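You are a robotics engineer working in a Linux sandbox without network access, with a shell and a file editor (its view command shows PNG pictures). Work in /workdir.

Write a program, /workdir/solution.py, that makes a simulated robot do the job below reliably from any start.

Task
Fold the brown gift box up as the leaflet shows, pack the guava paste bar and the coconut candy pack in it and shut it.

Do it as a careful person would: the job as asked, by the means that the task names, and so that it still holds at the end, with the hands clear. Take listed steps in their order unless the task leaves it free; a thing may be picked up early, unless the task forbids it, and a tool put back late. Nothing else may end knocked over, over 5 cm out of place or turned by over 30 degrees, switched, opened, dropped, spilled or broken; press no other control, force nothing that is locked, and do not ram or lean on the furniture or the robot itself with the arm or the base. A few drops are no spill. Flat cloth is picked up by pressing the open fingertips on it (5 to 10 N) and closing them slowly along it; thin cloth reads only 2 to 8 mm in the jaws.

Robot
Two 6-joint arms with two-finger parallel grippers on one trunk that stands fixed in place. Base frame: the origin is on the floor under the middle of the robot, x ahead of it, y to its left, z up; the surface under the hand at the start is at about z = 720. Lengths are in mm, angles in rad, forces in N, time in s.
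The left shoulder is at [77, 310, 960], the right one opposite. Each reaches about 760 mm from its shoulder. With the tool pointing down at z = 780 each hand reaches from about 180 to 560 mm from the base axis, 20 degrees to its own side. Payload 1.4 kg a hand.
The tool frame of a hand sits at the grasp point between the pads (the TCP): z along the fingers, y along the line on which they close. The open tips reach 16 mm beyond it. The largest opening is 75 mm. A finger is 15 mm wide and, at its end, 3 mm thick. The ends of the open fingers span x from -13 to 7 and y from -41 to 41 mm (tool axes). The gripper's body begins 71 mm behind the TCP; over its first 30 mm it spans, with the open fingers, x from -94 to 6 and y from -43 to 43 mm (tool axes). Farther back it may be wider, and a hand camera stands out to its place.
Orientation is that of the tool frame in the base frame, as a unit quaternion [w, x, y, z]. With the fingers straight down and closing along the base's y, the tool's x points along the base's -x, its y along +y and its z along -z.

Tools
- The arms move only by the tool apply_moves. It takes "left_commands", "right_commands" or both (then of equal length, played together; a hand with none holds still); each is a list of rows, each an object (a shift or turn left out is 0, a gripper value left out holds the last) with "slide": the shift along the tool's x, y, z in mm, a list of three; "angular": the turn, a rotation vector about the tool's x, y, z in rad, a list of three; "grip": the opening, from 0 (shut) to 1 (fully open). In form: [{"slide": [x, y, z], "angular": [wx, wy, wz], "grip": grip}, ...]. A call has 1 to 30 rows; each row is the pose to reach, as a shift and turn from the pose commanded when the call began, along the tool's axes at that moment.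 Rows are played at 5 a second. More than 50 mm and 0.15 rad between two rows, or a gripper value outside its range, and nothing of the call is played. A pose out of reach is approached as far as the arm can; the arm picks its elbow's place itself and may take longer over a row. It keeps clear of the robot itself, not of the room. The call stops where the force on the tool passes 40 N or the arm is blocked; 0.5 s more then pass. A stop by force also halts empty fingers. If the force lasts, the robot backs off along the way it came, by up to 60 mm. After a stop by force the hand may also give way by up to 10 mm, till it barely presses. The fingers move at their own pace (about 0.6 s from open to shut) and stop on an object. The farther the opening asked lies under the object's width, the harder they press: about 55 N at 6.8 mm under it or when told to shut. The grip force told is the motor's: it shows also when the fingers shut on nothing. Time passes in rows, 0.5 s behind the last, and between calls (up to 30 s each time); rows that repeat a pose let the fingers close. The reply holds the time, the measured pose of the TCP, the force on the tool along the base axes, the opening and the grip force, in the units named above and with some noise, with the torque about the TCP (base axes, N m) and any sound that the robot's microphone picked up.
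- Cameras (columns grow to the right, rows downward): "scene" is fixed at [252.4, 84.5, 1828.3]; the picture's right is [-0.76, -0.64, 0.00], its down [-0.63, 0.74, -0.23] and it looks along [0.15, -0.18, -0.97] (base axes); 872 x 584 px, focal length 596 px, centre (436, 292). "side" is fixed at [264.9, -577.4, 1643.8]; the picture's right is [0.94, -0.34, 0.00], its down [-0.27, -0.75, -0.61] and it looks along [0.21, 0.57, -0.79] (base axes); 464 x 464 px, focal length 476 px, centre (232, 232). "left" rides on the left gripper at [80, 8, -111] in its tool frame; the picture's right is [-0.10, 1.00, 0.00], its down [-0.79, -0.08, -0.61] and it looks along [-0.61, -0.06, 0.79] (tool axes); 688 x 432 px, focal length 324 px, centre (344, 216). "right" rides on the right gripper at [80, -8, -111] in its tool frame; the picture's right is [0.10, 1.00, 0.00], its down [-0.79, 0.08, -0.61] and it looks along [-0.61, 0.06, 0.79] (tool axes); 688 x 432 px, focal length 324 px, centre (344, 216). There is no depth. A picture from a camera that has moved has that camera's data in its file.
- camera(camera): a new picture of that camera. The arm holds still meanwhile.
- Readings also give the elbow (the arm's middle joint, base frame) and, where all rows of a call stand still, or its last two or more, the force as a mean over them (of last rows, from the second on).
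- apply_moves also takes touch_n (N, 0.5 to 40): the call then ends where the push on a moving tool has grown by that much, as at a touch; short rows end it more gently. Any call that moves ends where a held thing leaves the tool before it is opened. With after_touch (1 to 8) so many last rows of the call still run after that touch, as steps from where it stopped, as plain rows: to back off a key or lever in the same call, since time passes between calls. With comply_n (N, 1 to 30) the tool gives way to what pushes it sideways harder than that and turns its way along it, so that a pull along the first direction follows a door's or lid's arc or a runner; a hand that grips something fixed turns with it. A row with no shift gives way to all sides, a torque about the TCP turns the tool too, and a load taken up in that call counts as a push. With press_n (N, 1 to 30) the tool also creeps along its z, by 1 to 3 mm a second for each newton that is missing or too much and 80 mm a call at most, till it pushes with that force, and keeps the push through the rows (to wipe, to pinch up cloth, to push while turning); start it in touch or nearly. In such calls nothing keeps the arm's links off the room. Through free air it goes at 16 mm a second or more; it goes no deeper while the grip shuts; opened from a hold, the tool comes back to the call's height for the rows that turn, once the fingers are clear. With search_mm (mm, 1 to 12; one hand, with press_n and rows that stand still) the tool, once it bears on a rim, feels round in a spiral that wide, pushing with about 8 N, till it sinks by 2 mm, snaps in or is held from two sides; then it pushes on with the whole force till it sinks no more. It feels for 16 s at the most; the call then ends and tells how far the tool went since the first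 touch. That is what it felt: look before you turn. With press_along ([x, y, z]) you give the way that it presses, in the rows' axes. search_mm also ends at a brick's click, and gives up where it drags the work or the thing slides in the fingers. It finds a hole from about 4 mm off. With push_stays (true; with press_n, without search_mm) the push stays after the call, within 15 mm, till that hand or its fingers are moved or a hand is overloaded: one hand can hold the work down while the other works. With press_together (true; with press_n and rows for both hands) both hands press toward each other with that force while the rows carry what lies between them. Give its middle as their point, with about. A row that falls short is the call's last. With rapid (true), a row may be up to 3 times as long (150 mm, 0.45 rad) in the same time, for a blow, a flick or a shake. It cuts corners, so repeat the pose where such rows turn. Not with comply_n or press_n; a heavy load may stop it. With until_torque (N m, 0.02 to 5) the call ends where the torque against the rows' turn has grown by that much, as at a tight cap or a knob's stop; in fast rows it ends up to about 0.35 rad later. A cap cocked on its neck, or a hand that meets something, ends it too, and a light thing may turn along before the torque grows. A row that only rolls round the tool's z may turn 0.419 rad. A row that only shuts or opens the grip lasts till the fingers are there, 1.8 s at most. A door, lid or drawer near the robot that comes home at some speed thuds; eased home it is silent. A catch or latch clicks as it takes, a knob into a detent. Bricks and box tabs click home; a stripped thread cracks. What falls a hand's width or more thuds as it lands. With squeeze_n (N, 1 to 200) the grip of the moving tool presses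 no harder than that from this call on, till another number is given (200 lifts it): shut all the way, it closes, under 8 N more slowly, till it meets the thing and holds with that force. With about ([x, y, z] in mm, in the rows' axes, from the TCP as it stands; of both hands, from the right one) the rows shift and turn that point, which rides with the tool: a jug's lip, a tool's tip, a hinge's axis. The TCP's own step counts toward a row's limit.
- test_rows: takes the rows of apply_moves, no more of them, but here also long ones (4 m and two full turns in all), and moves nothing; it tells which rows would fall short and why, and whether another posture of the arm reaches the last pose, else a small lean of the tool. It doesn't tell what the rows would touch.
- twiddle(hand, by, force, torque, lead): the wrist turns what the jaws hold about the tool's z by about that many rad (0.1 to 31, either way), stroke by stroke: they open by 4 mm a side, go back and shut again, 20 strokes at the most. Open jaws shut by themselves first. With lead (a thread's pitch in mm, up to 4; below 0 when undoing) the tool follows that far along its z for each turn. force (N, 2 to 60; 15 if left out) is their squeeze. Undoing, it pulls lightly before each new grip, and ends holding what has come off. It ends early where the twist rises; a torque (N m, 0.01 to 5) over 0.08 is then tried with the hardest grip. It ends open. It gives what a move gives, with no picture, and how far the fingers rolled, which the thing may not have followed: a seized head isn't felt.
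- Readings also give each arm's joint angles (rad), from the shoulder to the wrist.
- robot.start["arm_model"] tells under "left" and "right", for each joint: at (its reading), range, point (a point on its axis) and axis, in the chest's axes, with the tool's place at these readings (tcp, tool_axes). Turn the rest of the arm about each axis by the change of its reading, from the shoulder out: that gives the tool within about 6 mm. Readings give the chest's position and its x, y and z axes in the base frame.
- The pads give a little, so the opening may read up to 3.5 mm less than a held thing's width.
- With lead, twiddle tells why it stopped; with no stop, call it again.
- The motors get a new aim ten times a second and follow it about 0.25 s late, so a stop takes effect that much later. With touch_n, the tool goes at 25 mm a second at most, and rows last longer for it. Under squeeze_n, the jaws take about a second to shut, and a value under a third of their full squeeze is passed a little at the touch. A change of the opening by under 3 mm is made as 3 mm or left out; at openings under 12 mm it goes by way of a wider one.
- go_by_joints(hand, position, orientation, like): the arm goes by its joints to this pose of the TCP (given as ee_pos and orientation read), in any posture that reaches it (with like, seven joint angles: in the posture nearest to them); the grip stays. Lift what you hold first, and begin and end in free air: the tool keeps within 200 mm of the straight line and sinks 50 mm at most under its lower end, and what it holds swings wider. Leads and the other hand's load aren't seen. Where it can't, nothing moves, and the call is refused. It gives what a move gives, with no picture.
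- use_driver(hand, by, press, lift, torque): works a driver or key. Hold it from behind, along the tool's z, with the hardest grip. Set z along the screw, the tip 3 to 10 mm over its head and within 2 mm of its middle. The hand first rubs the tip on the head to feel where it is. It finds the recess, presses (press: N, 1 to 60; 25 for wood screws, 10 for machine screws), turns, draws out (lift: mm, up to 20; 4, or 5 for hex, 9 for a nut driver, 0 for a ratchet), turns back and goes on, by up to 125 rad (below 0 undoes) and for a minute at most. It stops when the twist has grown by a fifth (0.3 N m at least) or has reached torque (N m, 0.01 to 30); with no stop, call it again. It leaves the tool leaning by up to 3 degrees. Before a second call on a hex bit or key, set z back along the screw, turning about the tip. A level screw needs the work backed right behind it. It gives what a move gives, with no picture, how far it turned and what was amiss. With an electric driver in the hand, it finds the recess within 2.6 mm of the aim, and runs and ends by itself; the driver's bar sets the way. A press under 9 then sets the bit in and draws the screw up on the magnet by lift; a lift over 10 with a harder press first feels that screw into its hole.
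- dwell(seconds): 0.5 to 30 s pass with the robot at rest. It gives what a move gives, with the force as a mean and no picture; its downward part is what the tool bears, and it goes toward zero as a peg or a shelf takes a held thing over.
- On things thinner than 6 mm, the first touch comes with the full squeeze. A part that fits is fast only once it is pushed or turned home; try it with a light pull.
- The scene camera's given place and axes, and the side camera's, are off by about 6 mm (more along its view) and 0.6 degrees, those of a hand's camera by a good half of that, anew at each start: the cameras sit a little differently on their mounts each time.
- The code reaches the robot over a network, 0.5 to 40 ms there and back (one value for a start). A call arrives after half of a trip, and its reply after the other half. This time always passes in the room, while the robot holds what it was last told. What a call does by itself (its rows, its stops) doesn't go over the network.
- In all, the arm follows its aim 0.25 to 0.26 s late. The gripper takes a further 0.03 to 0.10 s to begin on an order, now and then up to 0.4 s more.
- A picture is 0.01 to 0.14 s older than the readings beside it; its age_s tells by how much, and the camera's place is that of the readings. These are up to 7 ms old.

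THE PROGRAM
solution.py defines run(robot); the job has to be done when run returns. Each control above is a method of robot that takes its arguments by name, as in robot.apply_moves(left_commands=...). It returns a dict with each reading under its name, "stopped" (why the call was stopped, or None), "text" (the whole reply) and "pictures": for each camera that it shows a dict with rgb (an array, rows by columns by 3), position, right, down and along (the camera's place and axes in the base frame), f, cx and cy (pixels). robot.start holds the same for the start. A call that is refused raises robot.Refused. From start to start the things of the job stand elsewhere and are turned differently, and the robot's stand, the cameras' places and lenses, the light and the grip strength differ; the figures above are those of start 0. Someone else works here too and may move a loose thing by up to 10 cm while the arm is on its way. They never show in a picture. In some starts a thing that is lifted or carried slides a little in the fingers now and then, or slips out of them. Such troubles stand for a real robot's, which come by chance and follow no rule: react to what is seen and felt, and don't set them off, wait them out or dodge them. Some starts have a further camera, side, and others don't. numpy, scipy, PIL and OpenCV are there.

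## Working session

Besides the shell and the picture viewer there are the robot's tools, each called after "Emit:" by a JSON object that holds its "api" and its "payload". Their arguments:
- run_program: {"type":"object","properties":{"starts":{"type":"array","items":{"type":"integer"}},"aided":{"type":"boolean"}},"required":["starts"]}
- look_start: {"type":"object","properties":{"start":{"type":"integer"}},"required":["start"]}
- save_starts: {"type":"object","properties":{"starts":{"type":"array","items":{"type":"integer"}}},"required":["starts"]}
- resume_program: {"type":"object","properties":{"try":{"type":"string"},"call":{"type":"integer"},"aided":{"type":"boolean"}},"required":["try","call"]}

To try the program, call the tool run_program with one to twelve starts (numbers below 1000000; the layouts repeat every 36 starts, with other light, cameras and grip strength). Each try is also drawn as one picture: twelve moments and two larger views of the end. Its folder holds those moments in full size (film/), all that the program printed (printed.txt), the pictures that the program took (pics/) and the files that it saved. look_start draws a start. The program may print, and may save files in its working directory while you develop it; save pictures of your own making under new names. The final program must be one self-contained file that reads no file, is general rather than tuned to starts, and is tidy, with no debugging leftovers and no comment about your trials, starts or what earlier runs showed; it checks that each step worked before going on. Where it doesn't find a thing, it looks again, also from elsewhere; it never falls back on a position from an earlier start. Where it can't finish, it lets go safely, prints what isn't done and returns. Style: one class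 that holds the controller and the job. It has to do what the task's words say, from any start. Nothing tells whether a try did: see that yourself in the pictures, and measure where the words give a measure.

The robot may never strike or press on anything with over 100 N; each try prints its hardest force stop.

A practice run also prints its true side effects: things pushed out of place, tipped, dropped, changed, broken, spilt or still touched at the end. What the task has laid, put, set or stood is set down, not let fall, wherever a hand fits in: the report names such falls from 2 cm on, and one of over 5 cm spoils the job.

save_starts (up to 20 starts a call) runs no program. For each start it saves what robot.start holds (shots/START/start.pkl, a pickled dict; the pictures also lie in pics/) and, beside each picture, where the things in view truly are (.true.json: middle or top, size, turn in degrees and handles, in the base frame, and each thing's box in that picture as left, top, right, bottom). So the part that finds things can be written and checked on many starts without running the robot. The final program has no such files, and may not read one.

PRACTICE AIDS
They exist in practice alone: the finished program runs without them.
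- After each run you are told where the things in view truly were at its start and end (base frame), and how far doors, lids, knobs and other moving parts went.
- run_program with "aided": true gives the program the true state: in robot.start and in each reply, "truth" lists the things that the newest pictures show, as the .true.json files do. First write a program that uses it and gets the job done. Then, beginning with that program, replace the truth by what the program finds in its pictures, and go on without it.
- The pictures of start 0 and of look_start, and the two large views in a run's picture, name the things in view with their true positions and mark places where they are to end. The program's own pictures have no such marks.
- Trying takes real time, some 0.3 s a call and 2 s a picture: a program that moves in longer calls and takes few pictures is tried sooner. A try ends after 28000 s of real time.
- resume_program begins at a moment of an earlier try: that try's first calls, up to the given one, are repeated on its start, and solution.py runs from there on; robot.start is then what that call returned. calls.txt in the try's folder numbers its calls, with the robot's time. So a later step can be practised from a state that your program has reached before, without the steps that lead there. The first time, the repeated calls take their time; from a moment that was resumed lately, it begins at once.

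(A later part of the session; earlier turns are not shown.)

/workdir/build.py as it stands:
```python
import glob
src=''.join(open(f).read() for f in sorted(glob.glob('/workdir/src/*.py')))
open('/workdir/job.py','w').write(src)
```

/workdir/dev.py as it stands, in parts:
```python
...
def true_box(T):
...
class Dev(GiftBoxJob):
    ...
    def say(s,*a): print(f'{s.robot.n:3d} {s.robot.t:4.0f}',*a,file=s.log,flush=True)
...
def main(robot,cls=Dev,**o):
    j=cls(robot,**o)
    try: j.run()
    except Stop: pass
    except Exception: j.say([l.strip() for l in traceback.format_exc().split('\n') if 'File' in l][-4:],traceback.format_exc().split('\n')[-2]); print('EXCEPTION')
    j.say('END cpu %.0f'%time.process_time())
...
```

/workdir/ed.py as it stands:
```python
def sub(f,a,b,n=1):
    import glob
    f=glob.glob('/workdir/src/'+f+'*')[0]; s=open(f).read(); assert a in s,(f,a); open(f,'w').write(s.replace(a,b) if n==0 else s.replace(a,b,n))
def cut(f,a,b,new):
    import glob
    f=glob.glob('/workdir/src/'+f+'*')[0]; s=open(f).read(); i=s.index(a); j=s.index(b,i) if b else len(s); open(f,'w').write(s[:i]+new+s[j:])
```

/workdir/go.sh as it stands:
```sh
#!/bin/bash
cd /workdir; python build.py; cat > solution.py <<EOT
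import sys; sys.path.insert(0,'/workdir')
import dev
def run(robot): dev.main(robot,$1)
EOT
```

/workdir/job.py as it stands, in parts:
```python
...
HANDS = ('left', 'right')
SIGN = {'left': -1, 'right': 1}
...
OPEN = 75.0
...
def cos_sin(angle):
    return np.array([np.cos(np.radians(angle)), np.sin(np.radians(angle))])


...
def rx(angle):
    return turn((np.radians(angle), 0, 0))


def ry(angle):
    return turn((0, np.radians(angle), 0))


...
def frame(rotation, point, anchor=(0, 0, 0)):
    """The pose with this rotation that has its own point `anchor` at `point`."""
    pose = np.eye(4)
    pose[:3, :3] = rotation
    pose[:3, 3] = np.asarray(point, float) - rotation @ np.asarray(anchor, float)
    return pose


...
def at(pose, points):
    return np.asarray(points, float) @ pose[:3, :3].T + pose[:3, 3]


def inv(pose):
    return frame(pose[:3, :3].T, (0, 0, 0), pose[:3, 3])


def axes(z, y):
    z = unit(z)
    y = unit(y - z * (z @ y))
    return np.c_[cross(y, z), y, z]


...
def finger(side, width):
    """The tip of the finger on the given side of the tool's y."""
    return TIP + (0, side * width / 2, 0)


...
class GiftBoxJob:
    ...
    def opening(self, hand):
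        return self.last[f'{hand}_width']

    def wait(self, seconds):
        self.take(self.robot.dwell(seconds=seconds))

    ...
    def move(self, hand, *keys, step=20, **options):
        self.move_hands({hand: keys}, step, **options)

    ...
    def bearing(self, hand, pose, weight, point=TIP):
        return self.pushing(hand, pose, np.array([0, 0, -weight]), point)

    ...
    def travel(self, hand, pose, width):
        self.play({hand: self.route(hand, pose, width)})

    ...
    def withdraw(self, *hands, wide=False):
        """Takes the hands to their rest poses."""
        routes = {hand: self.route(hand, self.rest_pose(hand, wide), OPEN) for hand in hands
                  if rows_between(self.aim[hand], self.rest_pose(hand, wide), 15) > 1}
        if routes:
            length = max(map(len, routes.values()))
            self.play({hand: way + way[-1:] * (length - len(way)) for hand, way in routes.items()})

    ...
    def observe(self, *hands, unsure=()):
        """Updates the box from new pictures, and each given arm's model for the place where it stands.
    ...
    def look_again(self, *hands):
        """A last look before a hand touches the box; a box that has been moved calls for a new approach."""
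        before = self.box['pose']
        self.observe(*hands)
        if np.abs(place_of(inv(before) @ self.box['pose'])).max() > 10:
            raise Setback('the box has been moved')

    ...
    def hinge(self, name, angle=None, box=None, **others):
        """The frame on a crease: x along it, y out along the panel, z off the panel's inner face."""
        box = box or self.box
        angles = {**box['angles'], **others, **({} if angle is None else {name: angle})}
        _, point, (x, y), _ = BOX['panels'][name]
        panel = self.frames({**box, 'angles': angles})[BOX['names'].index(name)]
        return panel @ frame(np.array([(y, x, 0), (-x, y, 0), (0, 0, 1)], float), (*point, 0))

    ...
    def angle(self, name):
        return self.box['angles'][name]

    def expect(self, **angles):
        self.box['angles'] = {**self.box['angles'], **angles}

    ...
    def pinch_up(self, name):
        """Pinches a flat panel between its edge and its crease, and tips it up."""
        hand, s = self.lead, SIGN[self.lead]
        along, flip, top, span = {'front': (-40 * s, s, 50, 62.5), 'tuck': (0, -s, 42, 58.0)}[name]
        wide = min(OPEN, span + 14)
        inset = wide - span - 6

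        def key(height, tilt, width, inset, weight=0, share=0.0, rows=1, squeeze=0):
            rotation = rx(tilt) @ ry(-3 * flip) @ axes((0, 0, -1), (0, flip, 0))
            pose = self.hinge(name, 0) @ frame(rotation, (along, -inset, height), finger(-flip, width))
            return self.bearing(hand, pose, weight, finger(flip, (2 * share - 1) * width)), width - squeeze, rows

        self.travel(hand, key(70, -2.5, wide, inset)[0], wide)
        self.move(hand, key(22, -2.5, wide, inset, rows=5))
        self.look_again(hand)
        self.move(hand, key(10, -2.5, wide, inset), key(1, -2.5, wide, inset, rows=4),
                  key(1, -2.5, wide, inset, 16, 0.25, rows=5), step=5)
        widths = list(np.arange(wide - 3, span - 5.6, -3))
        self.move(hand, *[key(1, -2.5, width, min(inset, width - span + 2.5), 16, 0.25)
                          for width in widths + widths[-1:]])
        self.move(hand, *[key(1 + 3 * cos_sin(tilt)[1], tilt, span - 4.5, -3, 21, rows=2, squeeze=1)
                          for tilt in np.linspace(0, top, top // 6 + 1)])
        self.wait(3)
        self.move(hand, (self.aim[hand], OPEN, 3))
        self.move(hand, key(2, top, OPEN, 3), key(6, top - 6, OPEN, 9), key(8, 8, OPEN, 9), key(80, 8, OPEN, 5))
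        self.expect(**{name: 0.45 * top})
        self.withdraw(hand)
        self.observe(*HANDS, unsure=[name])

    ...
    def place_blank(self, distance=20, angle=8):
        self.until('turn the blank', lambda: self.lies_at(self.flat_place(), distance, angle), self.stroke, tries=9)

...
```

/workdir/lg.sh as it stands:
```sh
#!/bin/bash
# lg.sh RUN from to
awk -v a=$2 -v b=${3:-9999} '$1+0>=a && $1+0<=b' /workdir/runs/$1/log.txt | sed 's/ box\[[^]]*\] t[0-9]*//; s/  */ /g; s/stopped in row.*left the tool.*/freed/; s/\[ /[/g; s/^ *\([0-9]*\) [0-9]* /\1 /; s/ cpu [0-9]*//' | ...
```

```bash
cd /workdir; cut -c1-190 runs/087_start66/log.txt | sed 's/  */ /g'
```

```text
/workdir/runs/086_start66/rec/ck119.pkl
119 163 ck 119
119 163 ## fold the front panel cpu 1
121 169 . pinch_up l[-40.4 -83.2 53.6] lag[ 0.1 1. -3. ] w74.9 box[387.8 -5.2 -3.9] t0 
122 170 . pinch_up l[-40. -83.7 35.2] lag[-0.2 1.4 -3.8] w74.9 box[387.8 -5.2 -3.9] t0 
123 171 . pinch_up l[-38.8 -83.9 25.7] lag[-1.3 1.6 -3.9] w74.9 box[387.8 -5.2 -3.9] t0 
125 171 obs pinch_up/look_again [383.5 -9. -4.8] l[-0.9 -0.1 0.2] err[-4.3 -3.8 -0.9] 
126 172 . pinch_up l[-40.9 -83.6 17.2] lag[ 0.3 1.4 -3.3] w74.9 box[387.8 -5.2 -3.9] t0 
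127 173 . pinch_up l[-40.4 -83.9 10.5] lag[ 0.2 1.6 -3. ] w74.9 box[387.8 -5.2 -3.9] t0 
128 174 . pinch_up l[-40.4 -83.3 5.9] lag[ 0.3 1. -2.9] w74.9 box[387.8 -5.2 -3.9] t0 
129 175 . pinch_up l[-41.2 -83.6 2.1] lag[-0.1 2.7 -5.9] w74.9 box[387.8 -5.2 -3.9] t0 
130 176 . pinch_up l[-40.9 -83.3 2. ] lag[ -2.5 5.3 -15.2] w74.9 box[387.8 -5.2 -3.9] t0 
131 177 . pinch_up l[-41.3 -83.6 1. ] lag[ -4.3 8.4 -23.5] w74.9 box[387.8 -5.2 -3.9] t0 
132 178 . pinch_up l[-41.4 -83.5 0.6] lag[ -6.4 11.2 -32.4] w74.9 box[387.8 -5.2 -3.9] t0 
133 178 . pinch_up l[-41.6 -83.6 0.7] lag[ -8.4 14.1 -41.7] w74.9 box[387.8 -5.2 -3.9] t0 
134 179 . pinch_up l[-41.7 -83.5 0.1] lag[-10.5 16.8 -50.4] w74.9 box[387.8 -5.2 -3.9] t0 
135 180 . pinch_up l[-41.1 -81.7 -0. ] lag[-11.3 18.4 -49.8] w69.1 box[387.5 -6.5 -3.6] t0 
136 181 . pinch_up l[-40.8 -81.7 0. ] lag[-11.8 18.6 -49.8] w64.3 box[388. -5.5 -3.5] t0 
137 182 . pinch_up l[-41.9 -84.4 -0.2] lag[-10.8 19.1 -50.1] w58.3 box[388.2 -4.5 -3.7] t0 
138 183 . pinch_up l[-40.7 -83.9 -0.1] lag[-12. 18.6 -50.2] w58.3 box[388.2 -4.5 -3.7] t0 
139 184 . pinch_up l[-40.7 -83.7 0.6] lag[-16.7 21. -63.4] w58.3 box[388.2 -4.5 -3.7] t0 front=2
140 185 . pinch_up l[-40.8 -82.2 4. ] lag[-22.5 31.8 -62.3] w58.3 box[388.2 -4.5 -3.7] t0 front=8
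141 186 . pinch_up l[-40.7 -80.6 7.8] lag[-28.5 41.6 -63.4] w58.3 box[388.2 -4.5 -3.7] t0 front=14
142 187 . pinch_up l[-41. -78.9 9.6] lag[-33.8 50.2 -64. ] w56.6 box[388.2 -4.5 -3.7] t0 front=0
143 188 . pinch_up l[-42.1 -78. 12.4] lag[-37.6 57.7 -67.1] w56.4 box[388.2 -4.5 -3.7] t0 
144 189 . pinch_up l[-42. -75.4 14.5] lag[-42. 61.8 -70.5] w56.4 box[388.2 -4.5 -3.7] t0 
145 190 . pinch_up l[-41.6 -72.7 17.1] lag[-45.5 63.6 -75.2] w56.2 box[388.2 -4.5 -3.7] t0 
146 190 . pinch_up l[-43.1 -70.7 18.4] lag[-45.8 63.6 -79.1] w55.9 box[388.2 -4.5 -3.7] t0 
147 191 . pinch_up l[-44.2 -68.8 20. ] lag[-44.9 61.3 -83.3] w55.9 box[388.2 -4.5 -3.7] t0 
149 196 . pinch_up l[-43.2 -72.6 26.6] lag[-46.1 65.2 -89.9] w73.4 box[388.2 -4.5 -3.7] t0 
150 197 . pinch_up l[-43.2 -72.6 26.6] lag[-46.1 65.2 -89.9] w73.4 box[388.2 -4.5 -3.7] t0 
151 198 . pinch_up l[-41.3 -72. 29.1] lag[-34.1 46.1 -65.4] w73.7 box[388.2 -4. -3.9] t0 
152 199 . pinch_up l[-40.9 -73.3 31.4] lag[-20.4 28.6 -40.5] w74.2 box[388.2 -3.8 -3.9] t0 
153 200 . pinch_up l[-41.6 -74. 33.3] lag[ -5.7 10.8 -15. ] w74.6 box[388. -3. -3.8] t0 
154 201 . pinch_up l[-41.5 -71.9 34. ] lag[ 1.3 1. -1.2] w74.9 box[388.2 -0.8 -3.9] t0 
155 202 . pinch_up l[-42. -70.1 29.3] lag[ 1.8 -0.9 1.1] w74.9 box[388.2 -0.5 -4.1] t0 
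156 202 . pinch_up l[-39.9 -74.5 27.4] lag[-0.3 0.5 -2.7] w74.9 box[388.2 -0.5 -4.1] t0 
157 203 . pinch_up l[-39.4 -76.8 21.2] lag[-0.9 -0. -1.7] w74.9 box[388.2 -0.5 -4.1] t0 
158 204 . pinch_up l[-39.5 -79.2 16.5] lag[-0.7 -0.2 -1.9] w74.9 box[388.2 -0.5 -4.1] t0 
159 205 . pinch_up l[-40.3 -79.1 47.3] lag[ 0.2 -2.4 3.4] w74.9 box[388.2 -0.5 -4.1] t0 
160 206 . pinch_up l[-41.8 -81.9 84.2] lag[ 1.6 -1.6 2.5] w74.9 box[388.2 -0.5 -4.1] t0 
164 209 obs pinch_up [384. -4.3 -5.2] l[1.4 1.6 1.3] r[ 0.2 -0. 0.2] err[-4.1 -3.9 -0.9] 
164 209 ## fold the front panel cpu 2
164 209 END cpu 2
```

```bash
cd /workdir; for d in runs/086_* runs/083_*; do echo -n "$(basename $d) "; grep -E "obs pinch_up " $d/log.txt | sed -E 's/.*\] (l|r)\[.*err\[[^]]*\]//' | tr '\n' '|' | cut -c1-120; grep -m1 -E "obs pinch_up/look_again" $d/log.txt | sed -E 's/  */ /g' | cut -d' ' -f6-13; done 2>&1 | paste - - | cut -c1-200
```

```text
086_start39  | tuck=20|	4.1 174.3] r[0.5 1.5 0.8] err[-9.5 0.9 0.1]
086_start56  | tuck=20|	371.3 8.7 -175.8] r[0.1 0.4 0.8] err[-2.7 4.2
086_start58  | tuck=20|	8.8 177.7] r[ 0.6 -0.9 0.8] err[5.6 4.3
086_start59  | tuck=20|	-5.2 -2.5] l[-0.6 0.6 0.8] err[ 5. 1.3
086_start61  | | tuck=20|	4.4 176.6] r[0.9 0.6 1.1] err[-4.5 -4.1 -1.1]
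086_start63  | tuck=20|	-2.1 1.8] l[-0.9 1.1 0.3] err[-2.5 3.4 0.8]
086_start64  | | tuck=20|	-9.5 3. ] l[-0.4 -0.4 1.1] err[-2.3 2.
086_start66  | | | | | | |	-9. -4.8] l[-0.4 0.2 0.6] err[-4.3 -3.8 -0.9]
086_start68  | tuck=20|	-6.5 -0.3] l[-0.7 0. 0.4] err[-3.2 0.7 -0.3]
086_start69  | tuck=20|	-9.9 -4.2] l[-0.9 -0.8 0.7] err[-2.7 -0.4 -0.1]
086_start70  | | tuck=20|	7.8 177.3] r[0.4 0. 1.1] err[-1.1 -2.7 -0.5]
086_start71  | tuck=20|	-12.2 1.4] l[-0.2 0.2 0.5] err[-11. -5.7 -0.9]
083_start37  | | | tuck=20|	382.1 8.7 -174.6] r[0.2 0.3 0. ] err[
083_start39  | tuck=20|	4.5 174.8] r[1.8 0.3 0.9] err[-9.1 0.5 -0.
083_start41  | tuck=20|	-10.5 0.9] l[-0.7 0.1 0.8] err[-0.5 -3. -0.7]
083_start44  | | front=25| front=25 tuck=20|	392.2 8.5 -175.8] r[ 0.7 -0.3 1. ]
083_start45  | tuck=20|	-5.4 -0.2] l[0.2 0.6 1. ] err[-12.5 1.3
083_start47  | tuck=20|	8.4 177.2] r[ 0. -0. 1.2] err[-0.3 0.6
083_start48  | tuck=20|	-10.2 -2.7] l[-0.7 0.2 0.6] err[ -7. -10.5
083_start49  | tuck=20|	380.8 8.7 -176.8] r[ 0.5 -0.3 1.6] err[-7.2
083_start50  | | tuck=20|	-9.1 3. ] l[0.2 1.2 0.7] err[-5.7 -3.8
083_start51  | | tuck=20|	382.8 4.2 -173.9] r[1. 0.1 0.9] err[-7.2 -2.8
083_start52  | tuck=20|	7.6 175.9] r[1.9 1.2 0.6] err[-5.8 -4.9 -0.5]
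083_start57  | tuck=20|	-6.9 -4.8] l[0.3 0.9 0.5] err[-1.1 -2.4 -0.7]
```

```bash
cd /workdir; for d in runs/086_*; do echo "$(basename $d) $(grep -c 'obs pinch_up ' $d/log.txt) $(grep -m1 'obs pinch_up/look_again' $d/log.txt | grep -oE ' [lr]\[' | head -1)"; done; sed -n 1,12p runs/087_start66/calls.txt | cut -c1-200; ls runs/087_start66
```

```text
086_start39 2  r[
086_start56 2  r[
086_start58 2  r[
086_start59 2  l[
086_start61 3  r[
086_start63 2  l[
086_start64 3  l[
086_start66 7  l[
086_start68 2  l[
086_start69 2  l[
086_start70 3  r[
086_start71 2  l[
1 3.9 s apply_moves
2 3.9 s camera
3 4.2 s camera
4 8.3 s apply_moves
5 9.3 s dwell
6 9.3 s camera
7 10.8 s apply_moves
8 11.8 s dwell
9 11.8 s camera
10 13.9 s apply_moves
11 14.9 s dwell
12 14.9 s camera
calls.txt
film
film.png
log.txt
pics
printed.txt
rec
solution.py
```

```bash
cd /workdir; cat > t9.py <<'EOF'
import dev
from dev import *
class X(Dev):
    def pinch_up(self, name):
        for P in self.o['series']:
            self.place_blank()
            self.say('== ',P)
            self.one(name,**P)
            if self.angle(name)>6: raise Stop
        raise Stop
    def note(self,hand,name,flip,tag):
        C=inv(self.hinge(name,0)); w=self.opening(hand); P=C@self.pose[hand]
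        A=true_box(self.robot.T)[1]
        self.say('   ',tag,'in',at(P,finger(-flip,w))[1:],'out',at(P,finger(flip,w))[1:],'tilt %.1f slant %.1f w%.1f F%.1f'%(np.degrees(np.arcsin(flip*P[2,1])),np.degrees(np.arcsin(P[2,0])),w,self.last[hand+'_grasp_force']),'ang %.1f'%A.get(name,-1))
    def one(self, name, along=-40, slant=3, w1=16, w2=21, squeeze=1, rows=2, split=0, off=-3, low=-2.5, share=0.0, top=50, close=5.6,lift=3):
        hand, s = self.lead, SIGN[self.lead]
        along, flip, span = along * s, s, 62.5
        wide = min(OPEN, span + 14)
        inset = wide - span - 6
        def key(height, tilt, width, inset, weight=0, share=0.0, rows=1, squeeze=0):
            rotation = rx(tilt) @ ry(-slant * flip) @ axes((0, 0, -1), (0, flip, 0))
            pose = self.hinge(name, 0) @ frame(rotation, (along, -inset, height), finger(-flip, width))
            return self.bearing(hand, pose, weight, finger(flip, (2 * share - 1) * width)), width - squeeze, rows
        self.travel(hand, key(70, low, wide, inset)[0], wide)
        self.move(hand, key(22, low, wide, inset, rows=5))
        self.look_again(hand)
        self.move(hand, key(10, low, wide, inset), key(1, low, wide, inset, rows=4),
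                  key(1, low, wide, inset, w1, 0.25, rows=5), step=5)
        self.note(hand,name,flip,'down')
        widths = list(np.arange(wide - 3, span - close, -3))
        self.move(hand, *[key(1, low, width, min(inset, width - span + 2.5), w1, 0.25)
                          for width in widths + widths[-1:]])
        self.note(hand,name,flip,'shut')
        keys=[key(1 + lift * cos_sin(tilt)[1], tilt, span - 4.5, off, w2, share, rows=rows, squeeze=squeeze)
                          for tilt in np.linspace(0, top, top // 6 + 1)]
        if split:
            for k in keys: self.move(hand,k); self.note(hand,name,flip,'tilt')
        else: self.move(hand,*keys); self.note(hand,name,flip,'tilt')
        self.wait(3)
        self.note(hand,name,flip,'wait')
        self.move(hand, (self.aim[hand], OPEN, 3))
        self.move(hand, key(2, top, OPEN, 3), key(6, top - 6, OPEN, 9), key(8, 8, OPEN, 9), key(80, 8, OPEN, 5))
        self.expect(**{name: 0.45 * top})
        self.withdraw(hand)
        self.observe(*HANDS, unsure=[name])
EOF
cat > solution.py <<'EOF'
import sys; sys.path.insert(0,'/workdir')
import dev,t9
def run(robot): dev.main(robot,t9.X,series=[dict(split=1),dict(split=1,slant=0),dict(split=1,slant=-3),dict(split=1,squeeze=4),dict(split=1,w2=28,squeeze=4)])
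EOF
```

```text
(no output)
```

Emit:
{"api": "resume_program", "payload": {"try": "086_start66", "call": 119, "aided": true}}

```text
start 66: the program ran to its end; ended at 362 s after 131 calls; force stops 1, the hardest at 40 N; side effects: none; picture: runs/088_start66/film.png
truly, at the start (base frame, mm): brown gift box middle [365.0, -94.0, 721.0], turned -67.0 degrees; guava paste bar middle [328.0, 270.0, 730.0], turned -51.0 degrees; brown gift box inside top [369.0, -92.0, 723.0], turned -67.0 degrees; coconut candy pack middle [525.0, -447.0, 729.0], turned 151.0 degrees; brown gift box right front ear middle [333.0, -225.0, 721.0], turned to -0.0 degrees (shut 90.0, open 0.0); brown gift box right outer wall middle [412.0, -204.0, 721.0], turned to -0.0 degrees (shut 90.0, open 0.0); brown gift box right wall top middle [426.0, -236.0, 721.0], turned to -0.0 degrees (shut 90.0, open 0.0); brown gift box front wall middle [289.0, -126.0, 721.0], turned to 0.0 degrees (shut 90.0, open 0.0); brown gift box left wall top middle [304.0, 49.0, 721.0], turned to -0.0 degrees (shut 90.0, open 0.0); brown gift box left inner wall middle [291.0, 80.0, 721.0], turned to -0.0 degrees (shut 90.0, open 0.0); brown gift box right inner wall middle [440.0, -267.0, 721.0], turned to -0.0 degrees (shut 90.0, open 0.0); brown gift box left outer wall middle [318.0, 17.0, 721.0], turned to -0.0 degrees (shut 90.0, open 0.0); brown gift box left front ear middle [248.0, -27.0, 721.0], turned to -0.0 degrees (shut 90.0, open 0.0); brown gift box right back ear middle [482.0, -160.0, 721.0], turned to 0.0 degrees (shut 90.0, open 0.0); brown gift box left back ear middle [398.0, 37.0, 721.0], turned to 0.0 degrees (shut 90.0, open 0.0); brown gift box back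 wall middle [442.0, -61.0, 721.0], turned to -0.0 degrees (shut 90.0, open 0.0)
truly, at the end (base frame, mm): brown gift box middle [389.0, 3.0, 722.0], turned -3.0 degrees; guava paste bar middle [344.0, 475.0, 730.0], turned 1.0 degrees; brown gift box inside top [390.0, 7.0, 723.0], turned -3.0 degrees; coconut candy pack middle [525.0, -447.0, 729.0], turned 151.0 degrees; brown gift box tuck flap middle [400.0, 245.0, 722.0], turned to 0.0 degrees (shut 90.0, open 0.0); brown gift box lid middle [397.0, 167.0, 722.0], turned to 0.0 degrees (shut 90.0, open 0.0); brown gift box left lid wing middle [297.0, 172.0, 722.0], turned to 0.0 degrees (shut 90.0, open 0.0); brown gift box right lid wing middle [497.0, 163.0, 722.0], turned to 0.1 degrees (shut 90.0, open 0.0); brown gift box front wall middle [386.0, -77.0, 735.0], turned to 24.8 degrees (shut 90.0, open 0.0); brown gift box back wall middle [393.0, 86.0, 722.0], turned to -0.1 degrees (shut 90.0, open 0.0); brown gift box right front ear middle [493.0, -81.0, 734.0], turned to 0.4 degrees (shut 90.0, open 0.0); brown gift box left back ear middle [286.0, 89.0, 722.0], turned to 0.0 degrees (shut 90.0, open 0.0); brown gift box left front ear middle [278.0, -71.0, 734.0], turned to 0.1 degrees (shut 90.0, open 0.0); brown gift box right back ear middle [500.0, 80.0, 722.0], turned to 0.1 degrees (shut 90.0, open 0.0); brown gift box left outer wall middle [270.0, 8.0, 722.0], turned to 0.3 degrees (shut 90.0, open 0.0); brown gift box right outer wall middle [509.0, -2.0, 722.0], turned to 0.1 degrees (shut 90.0, open 0.0)
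truly, parts that move: brown gift box right front ear turns from 90 (shut) to 0 (open) degrees: -0 at the start, -0 to 0.4 on the way, 0.4 at the end; brown gift box right outer wall turns from 90 (shut) to 0 (open) degrees: -0 at the start, -0 to 0.3 on the way, 0.1 at the end; brown gift box right wall top turns from 90 (shut) to 0 (open) degrees: -0 at the start, -0 to -0 on the way, -0 at the end; brown gift box front wall turns from 90 (shut) to 0 (open) degrees: 0 at the start, 0 to 51.1 on the way, 24.8 at the end; brown gift box left wall top turns from 90 (shut) to 0 (open) degrees: -0 at the start, -0.1 to -0 on the way, -0.1 at the end; brown gift box left inner wall turns from 90 (shut) to 0 (open) degrees: -0 at the start, -0 to -0 on the way, -0 at the end; brown gift box right inner wall turns from 90 (shut) to 0 (open) degrees: -0 at the start, -0 to -0 on the way, -0 at the end; brown gift box left outer wall turns from 90 (shut) to 0 (open) degrees: -0 at the start, -0 to 0.3 on the way, 0.3 at the end
Trying again to fold the front panel: a move was stopped: stopped in row 4 (left hand): the force on the tool passed its limit at 40 N (the readings are from after the stop); the commanded pose is now the measured one.
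```

```bash
cd /workdir; cut -c1-150 runs/088_start66/log.txt | sed 's/  */ /g;s/\[ /[/g' | grep -v obs
```

```text
/workdir/runs/087_start66/rec/ck119.pkl
119 163 ck 119
119 163 ## fold the front panel cpu 1
119 163 == {'split': 1}
124 174 down in [-4.7 -0.5] out [70.1 -3.4] tilt -2.2 slant -2.7 w74.9 F0.0 ang 0.0
125 176 shut in [4.2 -0.6] out [62. -2.7] tilt -2.1 slant -3.1 w57.8 F5.2 ang 0.4
126 177 tilt in [3.2 -1. ] out [61. -1.6] tilt -0.7 slant -3.2 w57.8 F5.2 ang 1.7
127 178 tilt in [2.3 -0.3] out [59.8 5.3] tilt 5.5 slant -3.4 w57.8 F5.1 ang 7.7
128 179 tilt in [1.5 -0.4] out [56.9 11. ] tilt 11.6 slant -3.4 w56.6 F0.2 ang 0.0
129 180 tilt in [0.8 -0.5] out [54.4 16.8] tilt 17.9 slant -3.3 w56.4 F0.1 ang 0.0
130 180 tilt in [0.9 -0.7] out [52.3 22. ] tilt 23.9 slant -2.7 w56.2 F0.0 ang 0.0
131 181 tilt in [-0.9 -1. ] out [47.9 26.8] tilt 29.7 slant -2.6 w56.2 F0.0 ang 0.0
132 182 tilt in [-1.3 -1.5] out [43.8 31.4] tilt 36.1 slant -2.4 w55.9 F0.0 ang 0.0
133 183 tilt in [-1.8 -1.7] out [39.6 35.6] tilt 42.0 slant -2.1 w55.7 F0.1 ang 0.0
134 184 tilt in [-1.7 -2.7] out [35.5 38.8] tilt 48.2 slant -0.6 w55.7 F0.1 ang 0.0
135 188 wait in [-1.6 -2. ] out [35.5 39.5] tilt 48.3 slant -0.7 w55.7 F0.1 ang 0.0
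141 197 == {'split': 1, 'slant': 0}
146 206 down in [-5.3 0.2] out [69.1 -2.7] tilt -2.2 slant -0.1 w74.4 F0.1 ang 0.0
147 208 !! ['stopped in row 4 (left hand): the force on the tool passed its limit at 40 N (the readings are from after the stop); the commanded po
147 208 SETBACK a move was stopped: stopped in row 4 (left hand): the force on the tool passed its limit at 40 N (the readings are from after the 
152 213 ## fold the front panel cpu 5
152 213 == {'split': 1}
157 225 down in [-3.7 -0.3] out [70.6 -3.1] tilt -2.2 slant -2.9 w74.4 F0.1 ang 0.2
158 227 shut in [3.8 -0.5] out [61.4 -3. ] tilt -2.4 slant -3.2 w57.6 F6.1 ang 0.1
159 228 tilt in [3.8 -0.8] out [61.4 -1.5] tilt -0.6 slant -3.7 w57.6 F5.9 ang 1.9
160 228 tilt in [2.6 -0. ] out [60. 5.3] tilt 5.3 slant -4.0 w57.6 F6.2 ang 7.8
161 229 tilt in [2.1 -0.8] out [57.3 10.4] tilt 11.4 slant -3.4 w56.4 F0.1 ang 0.2
162 230 tilt in [2.7 -0.5] out [56.3 16.4] tilt 17.5 slant -3.6 w56.2 F0.1 ang 0.2
163 231 tilt in [1.4 -0.7] out [52.6 21.8] tilt 23.7 slant -3.1 w55.9 F0.0 ang 0.2
164 232 tilt in [1. -1.2] out [49.3 26.6] tilt 29.9 slant -2.5 w55.7 F0.0 ang 0.2
165 233 tilt in [0.2 -1.1] out [45. 31.6] tilt 36.1 slant -2.2 w55.4 F0.0 ang 0.2
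166 234 tilt in [0.4 -1.7] out [41.3 35.7] tilt 42.4 slant -1.7 w55.4 F0.0 ang 0.2
167 235 tilt in [0.3 -2.4] out [36.6 39.2] tilt 48.8 slant -1.3 w55.2 F0.1 ang 0.2
168 239 wait in [0.6 -2. ] out [36.8 39.7] tilt 49.1 slant -1.5 w55.2 F0.1 ang 0.2
174 247 == {'split': 1, 'slant': 0}
179 257 down in [-4.9 -0.6] out [69.9 -3.6] tilt -2.3 slant -0.4 w74.9 F0.0 ang 0.2
180 259 shut in [5.2 -0.4] out [62.5 -2.8] tilt -2.3 slant -0.8 w57.4 F5.3 ang 0.6
181 260 tilt in [5. -0.8] out [62.6 -1.1] tilt -0.3 slant -1.0 w57.6 F5.9 ang 2.4
182 261 tilt in [4. 0.] out [61.1 5.4] tilt 5.4 slant -1.3 w57.4 F5.5 ang 7.5
183 262 tilt in [3.5 -0.5] out [58.5 10.8] tilt 11.6 slant -0.8 w56.2 F0.0 ang 0.0
184 263 tilt in [2.8 -0.4] out [56.1 16.5] tilt 17.6 slant -0.6 w55.9 F0.0 ang 0.0
185 264 tilt in [2.4 -0.5] out [53.4 21.9] tilt 23.8 slant -0.6 w55.7 F0.1 ang 0.0
186 265 tilt in [2. -0.5] out [50. 27.3] tilt 30.1 slant -0.6 w55.4 F0.1 ang 0.0
187 266 tilt in [2.4 -0.9] out [47. 32.] tilt 36.4 slant -0.5 w55.4 F0.1 ang 0.0
188 267 tilt in [1.1 -0.7] out [41.9 36.6] tilt 42.4 slant -0.5 w55.2 F0.0 ang 0.0
189 268 tilt in [2.2 -1.1] out [38.4 40.3] tilt 48.8 slant -0.6 w55.0 F0.1 ang 0.0
190 271 wait in [1.9 -1.2] out [38.2 40.3] tilt 48.8 slant -0.6 w55.2 F0.0 ang 0.0
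196 280 == {'split': 1, 'slant': -3}
201 290 down in [-4.5 -0.1] out [70.3 -2.9] tilt -2.1 slant 2.4 w74.9 F0.0 ang 0.0
202 292 shut in [5.1 -0.4] out [62.9 -2.9] tilt -2.5 slant 1.9 w57.8 F4.3 ang 0.0
203 292 tilt in [5.1 -0.7] out [62.9 -1.2] tilt -0.4 slant 1.7 w57.8 F3.6 ang 1.8
204 293 tilt in [4.6 -0.5] out [61.3 5.2] tilt 5.8 slant 1.9 w56.9 F0.1 ang 0.0
205 295 tilt in [4.5 -0.2] out [59.9 11.4] tilt 11.8 slant 1.9 w56.6 F0.0 ang 0.0
206 296 tilt in [3.3 -0.2] out [57. 17.1] tilt 17.8 slant 2.1 w56.4 F0.1 ang 0.0
207 296 tilt in [3. -0.2] out [54.7 22.5] tilt 23.7 slant 1.8 w56.4 F0.1 ang 0.0
208 297 tilt in [2.6 -0.3] out [51.1 28.1] tilt 30.3 slant 1.7 w56.2 F0.1 ang 0.0
209 298 tilt in [2.3 -0.3] out [47.3 32.9] tilt 36.3 slant 1.6 w55.9 F0.0 ang 0.0
210 299 tilt in [2.2 -0.2] out [43.3 37.6] tilt 42.6 slant 1.6 w55.9 F0.1 ang 0.0
211 300 tilt in [1.5 -0.4] out [38.2 41.6] tilt 48.9 slant 0.8 w55.7 F0.0 ang 0.0
212 304 wait in [2.5 -0.4] out [39. 41.7] tilt 49.1 slant 0.8 w55.7 F0.0 ang 0.0
218 312 ## turn the blank cpu 8
228 330 == {'split': 1, 'squeeze': 4}
233 339 down in [-3.9 0. ] out [70.9 -2.8] tilt -2.2 slant -3.4 w74.9 F0.0 ang 0.0
234 341 shut in [4.4 0.1] out [61.7 -2.3] tilt -2.5 slant -3.6 w57.4 F4.6 ang 0.0
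235 342 tilt in [4.2 -0.3] out [61.3 -0.9] tilt -0.5 slant -3.8 w57.1 F15.5 ang 1.8
236 343 tilt in [3. 0.4] out [59.8 5.8] tilt 5.4 slant -3.8 w57.1 F15.3 ang 7.8
237 344 tilt in [1.9 0.6] out [57.9 11.5] tilt 11.0 slant -4.0 w57.1 F15.0 ang 13.5
238 345 tilt in [0.8 1.2] out [55.4 18.2] tilt 17.3 slant -4.1 w57.1 F14.8 ang 19.8
239 346 tilt in [-0.5 0.6] out [52. 23.] tilt 23.1 slant -3.7 w57.1 F15.0 ang 25.7
240 347 tilt in [-1.4 0.4] out [48.4 28.3] tilt 29.2 slant -2.9 w57.1 F15.0 ang 31.9
241 348 tilt in [-1.6 0.7] out [44.8 34.1] tilt 35.7 slant -2.8 w57.1 F14.5 ang 38.4
242 349 tilt in [-3. -0.4] out [39.5 37.7] tilt 42.0 slant -2.1 w57.1 F14.6 ang 44.6
243 350 tilt in [-1.9 -0.2] out [35.9 42.5] tilt 48.4 slant -1.8 w57.1 F14.1 ang 51.1
244 353 wait in [-1.9 -0.2] out [35.9 42.5] tilt 48.4 slant -1.8 w57.1 F14.1 ang 51.1
250 362 END cpu 11
```

```bash
cd /workdir; cat > e.py <<'EOF'
from ed import *
sub('e',"""        self.move(hand, *[key(1 + 3 * cos_sin(tilt)[1], tilt, span - 4.5, -3, 21, rows=2, squeeze=1)""","""        squeeze = 1 if self.last[f'{hand}_grasp_force'] > 10 else 4
        self.move(hand, *[key(1 + 3 * cos_sin(tilt)[1], tilt, span - 4.5, -3, 21, rows=2, squeeze=squeeze)""")
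EOF
python e.py; W=210 ./lg.sh 086_start61 150 470 | grep -v "^[0-9]* pack"; sed -n 20,62p src/f_sides.py
```

```text
158 obs pinch_up [395.8 -5.8 176.6] l[-0. 0.2 0.3] r[0.8 1.5 0.1] err[-4.6 -4.9 -0.8] 
158 ## fold the tuck panel
162 obs pinch_up/look_again [395.7 -5.8 176.6] r[1.9 0.4 1.5] err[-4.8 -4.9 -0.8] 
172 obs pinch_up [395.3 -4.3 176.4] l[-0.1 0.4 0.6] r[-0.8 0.3 -0. ] err[-4.8 -4.8 -0.7] tuck=20
172 ## fold the back panel
177 obs raise_back/look_again [395.4 -4.2 176.5] l[0.6 0.7 0.8] r[0.9 -1.4 0.8] err[-4.8 -4.7 -0.6] tuck=20 front=28
203 obs raise_back [398.2 -12.5 177.7] l[-0. 2.8 2.1] r[0.1 -9.3 0.4] err[-5. -5.2 -1. ] tuck=18(+8) lid=12(-12) back=41(+8) Rbe=1(-6) front=22
203 ## fold the back panel
203 ## turn the blank
206 obs place_blank/stroke/look_again [397.6 -12.6 177.5] err[-5.6 -5.4 -1.2] lid=12(-12) back=41(+7) Rbe=1(-5) front=22
213 obs place_blank/stroke [393.6 -3.6 179.3] err[-4.9 -5.1 -1.1] tuck=18(+6) lid=11(-11) back=33(+8) Rbe=1(-6) front=22
218 obs raise_back/look_again [393.8 -3.4 179.3] l[0.8 0.7 1.7] r[1. 0.7 3.4] err[-4.7 -4.9 -1.1] tuck=18(+5) lid=11(-11) back=33(+7) Rbe=1(-7) front=22
239 obs raise_back [393.9 -9.9 180. ] l[0.5 2.1 0.7] r[-0. -1.2 0.3] err[-5.1 -4.7 -0.8] tuck=13 Lbe=-38 back=93 Rbe=-38 front=22
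239 ## fold the right back ear panel
242 obs hold_box/grip_wall/look_again [394.1 -9.9 180. ] l[1.2 -2.1 -2.5] err[-4.9 -4.7 -0.8] Lbe=-38 back=93 front=22(-4)
254 obs fold_ear/hold_box/release_box [441. -2.4 -122.3] l[2.7 2.9 0.3] err[-4.5 -5.9 -1.3] tuck=13(-6) Rbe=-38(-4)
257 obs hold_box/grip_wall/look_again [440.7 -2.2 -122.3] l[2.9 1.3 0.6] err[-4.6 -5.9 -0.8] Lbe=-38 lid=-3(+5) back=84(+11) front=47
267 obs fold_ear/hold_box [420.8 -0.4 -89.6] r[-0.8 -0.6 0.2] err[-4.9 -5.7 -0.9] tuck=13(-8) Lbe=-38 lid=-3(+17) back=84 front=88
270 obs fold_ear/look_again [421.1 0.3 -89.7] r[-0.2 -1.3 1.7] err[-4.6 -4.9 -0.9] Lbe=-38 back=84 Rbe=-38 front=88
288 obs fold_ear [421.2 -0.2 -89.5] r[-0.2 -0.8 3.2] err[-5.1 -6. -0.7] Lbe=-38 lid=-3(+14) back=80(-8) Rbe=88 front=89
288 ## fold the right front ear panel
291 obs fold_ear/look_again [421.4 -0.1 -89.6] r[1.8 -0.9 -0.1] err[-4.8 -5.8 -0.9] Lbe=-38 back=80 Rbe=88 front=89
307 obs fold_ear [422.6 0.6 -88.8] r[-0.1 -0.7 3.6] err[-4.9 -5.9 -0.9] Lbe=-38 back=80 Rbe=88 Rfe=90 front=89
307 ## lock the right side wall
310 obs build_side/raise_side/look_again [422.4 0.4 -88.6] r[-0.4 -1.9 -0.1] err[-4.9 -6.1 -0.5] Lbe=-38 back=80 front=89
326 obs build_side/raise_side/look_again [414.1 2.7 -89. ] r[-0.4 -1.4 1. ] err[-4.5 -5.3 -0.9] Lbe=-36(-3) back=90 Rfe=90 front=91
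358 obs build_side [414.1 2.3 -89.1] r[-1.8 0.9 1.1] err[-4.2 -5.4 -1.1] Lbe=-36(-3) back=90 Rbe=88 Rinner=67(+16) Rfe=90 front=92
358 ## lock the right side wall
361 obs build_side/raise_side/look_again [414.1 1.8 -88.9] r[-0.4 -1.9 0.5] err[-4.2 -5.7 -0.8] Lbe=-36(-3) back=90 Router=51 Rstrip=40(-17) Rfe=90 front=92(-3)
377 obs build_side/raise_side/look_again [411.4 -2.2 -89.7] r[0.2 -1.1 0.3] err[-4.1 -6.6 -0.7] Lbe=-35(-4) back=91 Rstrip=40(-15) Rinner=67(+18) Rfe=90 front=91
409 obs build_side [411.2 -0.7 -90. ] r[-1.8 0.9 1.6] err[-4.4 -4.7 -1. ] Lbe=-35(-4) back=90 Rbe=88 Rinner=68(+14) Rfe=89 front=92(-3)
409 ## lock the right side wall
412 obs build_side/raise_side/look_again [411. -1.5 -89.8] r[-0.4 -1.5 0.6] err[-4.5 -5.5 -0.8] Lbe=-35(-4) back=90 Router=52 Rstrip=41(-15) Rfe=89 front=92(-3)
428 obs build_side/raise_side/look_again [411.4 -2.7 -89.6] r[0.4 -1.2 0.1] err[-4. -6.3 -0.4] Lbe=-34(-5) back=91 Rstrip=41(-13) Rinner=68(+16) Rfe=89 front=92(-3)
459 obs build_side [411.3 -1.4 -89.8] r[-2.5 0.7 1.1] err[-4.2 -4.8 -0.9] Lbe=-34(-5) back=90 Rbe=88 Rinner=69(+14) Rfe=89 front=92(-3)
464 obs let_go/release_box [420.9 -6.8 -89.9] l[1. -0.3 0.2] err[-4.6 -5.3 -0.9] Lbe=-34 Rbe=88 Router=52 Rstrip=40(-14) Rinner=69(+13) Rfe=89
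467 obs let_go/recover/back_off [421.1 -6.5 -89.9] l[0.7 -0.4 0.3] r[-1.7 0.9 2. ] err[-4.4 -5. -0.9] Lbe=-34 Rbe=88 Router=52 Rstrip=40(-11) Rinner=69(+11) Rfe=89
467 END
        gap = np.interp(start, (-40, 0), (27, 14))
        self.travel(hand, backed(key(start, gap)[0], 60), 0)
        self.look_again(hand)
        self.track(hand, (backed(key(start, gap)[0], 30), 0), key(start, gap), step=15)
        self.track(hand, *map(key, np.arange(135, start, -20)[::-1]), key(152), key(152), gain=0.7, step=7)
        self.wait(5)
        self.move(hand, *map(key, range(135, 70, -15)), key(70, 10), (backed(key(70, 10)[0], 60), 0), step=12)
        self.expect(**{name: 87})
        self.withdraw(hand)
        self.observe(hand, unsure=['back', name])

    def straighten_back(self, hand):
        """Pushes the back wall upright, so that its ear comes to lie within the side wall's reach."""
        s = SIGN[hand]

        def key(angle, gap=0):
            rotation = self.box['pose'][:3, :3] @ lean(90 + 90 * s, 63, 90 * s)
            return frame(rotation, at(self.hinge('back', angle), (76 * s, 32, -7.5 - gap)), TIP), 0

        start = key(min(self.angle('back') - 12, 60), 12)
        self.travel(hand, backed(start[0], 90), 0)
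        self.move(hand, start)
        self.move(hand, key(65), key(80), step=6)
        self.track(hand, key(90), key(93), key(93), gain=0.8)
        self.move(hand, key(80), key(68), key(65, 5), (backed(key(65, 5)[0], 90), 0), step=8)
        self.expect(back=88)

    def side_key(self, hand, point, tilt, width=0, beta=24, along=15, rows=1):
        """The upper fingertip at a point (out, up) from the side wall's crease."""
        s = SIGN[hand]
        rotation = rx(-tilt) @ ry(s * beta) @ axes((0, 0, -1), (0, -s, 0))
        return self.hinge(f'{hand} outer', 0) @ frame(rotation, (s * along, *point), finger(s, width)), width, rows

    @staticmethod
    def inner_point(outer, bend):
        """The middle of the inner wall, for an angle of the outer wall and the bend between the two."""
        return 63 * cos_sin(outer) + 7 * cos_sin(outer + bend / 2) + 35 * cos_sin(outer + bend)

    def raise_side(self, hand):
        """Gets a fingertip under the side wall while the box is tipped up, and stands the wall upright."""
        first = not self.latched

        def under(angle, width=0):
```

```bash
cd /workdir; sed -n 62,75p src/f_sides.py; ./go.sh "verbose=('build_side',),split=3,tries=1"
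```

```text
        def under(angle, width=0):
            return self.side_key(hand, self.inner_point(angle, 10) + 2 * cos_sin(angle - 80), 63, width)

        beside, above = self.side_key(hand, (160, 25), 60), self.side_key(hand, (160, 90), 55)
        self.travel(hand, self.side_key(hand, (150, 60), 55, along=25)[0], 0)
        self.look_again(hand)
        self.work_wall(self.wall_key(88, height=1.5, rows=4), self.wall_key(90, height=32 if first else 22))
        self.move(hand, *[self.side_key(hand, point, 63, 0, 10, 25)
                          for point in ((150, 15), (145, 7), (100, 7), (100, 20))], step=12)
        wall = 78 if first else 89
        self.work_wall(self.wall_key(wall, height=1.5), self.wall_key(wall, 20, rows=5))
        if first:
            self.move(hand, *map(under, (15, 20, 25, 30, 35, 40, 45, 50, 40, 30, 20, 12)), beside, above, step=10)
            self.expect(**{f'{hand} outer': 17})
```

Emit:
{"api": "resume_program", "payload": {"try": "086_start61", "call": 307, "aided": true}}

```text
start 61: the program ran to its end; ended at 620 s after 117 calls; force stops 1, the hardest at 40 N; side effects: sweets box front is still touched; picture: runs/089_start61/film.png
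truly, at the start (base frame, mm): brown gift box middle [421.0, -197.0, 721.0], turned 120.0 degrees; guava paste bar middle [535.0, 126.0, 730.0], turned 67.0 degrees; brown gift box inside top [417.0, -199.0, 723.0], turned 120.0 degrees; coconut candy pack middle [489.0, -486.0, 729.0], turned 16.0 degrees; brown gift box left lid wing middle [329.0, -366.0, 721.0], turned to 0.0 degrees (shut 90.0, open 0.0); brown gift box tuck flap middle [211.0, -319.0, 721.0], turned to -0.0 degrees (shut 90.0, open 0.0); brown gift box left back ear middle [404.0, -331.0, 721.0], turned to 0.0 degrees (shut 90.0, open 0.0); brown gift box lid middle [278.0, -280.0, 721.0], turned to -0.0 degrees (shut 90.0, open 0.0); brown gift box left inner wall middle [515.0, -361.0, 721.0], turned to -0.0 degrees (shut 90.0, open 0.0); brown gift box back wall middle [349.0, -239.0, 721.0], turned to -0.0 degrees (shut 90.0, open 0.0); brown gift box left wall top middle [498.0, -331.0, 721.0], turned to -0.0 degrees (shut 90.0, open 0.0)
truly, at the end (base frame, mm): brown gift box middle [417.0, 7.0, 722.0], turned -88.0 degrees; guava paste bar middle [523.0, 415.0, 730.0], turned 1.0 degrees; brown gift box inside top [421.0, 8.0, 723.0], turned -88.0 degrees; coconut candy pack middle [489.0, -486.0, 729.0], turned 16.0 degrees; brown gift box left front ear middle [364.0, 113.0, 752.0], turned to 0.1 degrees (shut 90.0, open 0.0); brown gift box front wall middle [367.0, 6.0, 753.0], turned to 91.6 degrees (shut 90.0, open 0.0); brown gift box left outer wall middle [414.0, 127.0, 722.0], turned to 0.5 degrees (shut 90.0, open 0.0); brown gift box left wall top middle [413.0, 162.0, 722.0], turned to -0.1 degrees (shut 90.0, open 0.0); brown gift box back wall middle [475.0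, 9.0, 753.0], turned to 79.4 degrees (shut 90.0, open 0.0); brown gift box left back ear middle [484.0, 113.0, 749.0], turned to -36.0 degrees (shut 90.0, open 0.0); brown gift box left lid wing middle [489.0, 110.0, 832.0], turned to 0.3 degrees (shut 90.0, open 0.0); brown gift box left inner wall middle [412.0, 196.0, 722.0], turned to 0.1 degrees (shut 90.0, open 0.0); brown gift box lid middle [492.0, 10.0, 832.0], turned to -2.7 degrees (shut 90.0, open 0.0); brown gift box right front ear middle [392.0, -78.0, 751.0], turned to 89.5 degrees (shut 90.0, open 0.0); brown gift box right back ear middle [455.0, -79.0, 755.0], turned to 84.0 degrees (shut 90.0, open 0.0); brown gift box right inner wall middle [421.0, -103.0, 784.0], turned to 67.1 degrees (shut 90.0, open 0.0)
truly, parts that move: brown gift box left lid wing turns from 90 (shut) to 0 (open) degrees: 0 at the start, 0 to 0.3 on the way, 0.3 at the end; brown gift box tuck flap turns from 90 (shut) to 0 (open) degrees: -0 at the start, -0 to 43 on the way, 12.8 at the end; brown gift box left back ear turns from 90 (shut) to 0 (open) degrees: 0 at the start, -70.3 to 0.1 on the way, -36 at the end; brown gift box lid turns from 90 (shut) to 0 (open) degrees: -0 at the start, -22 to 22.3 on the way, -2.7 at the end; brown gift box left inner wall turns from 90 (shut) to 0 (open) degrees: -0 at the start, -0 to 0.1 on the way, 0.1 at the end; brown gift box back wall turns from 90 (shut) to 0 (open) degrees: -0 at the start, -0.2 to 158.7 on the way, 79.4 at the end; brown gift box left wall top turns from 90 (shut) to 0 (open) degrees: -0 at the start, -0.1 to -0 on the way, -0.1 at the end; brown gift box left outer wall turns from 90 (shut) to 0 (open) degrees: -0 at the start, -0 to 6.4 on the way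, 0.5 at the end
```

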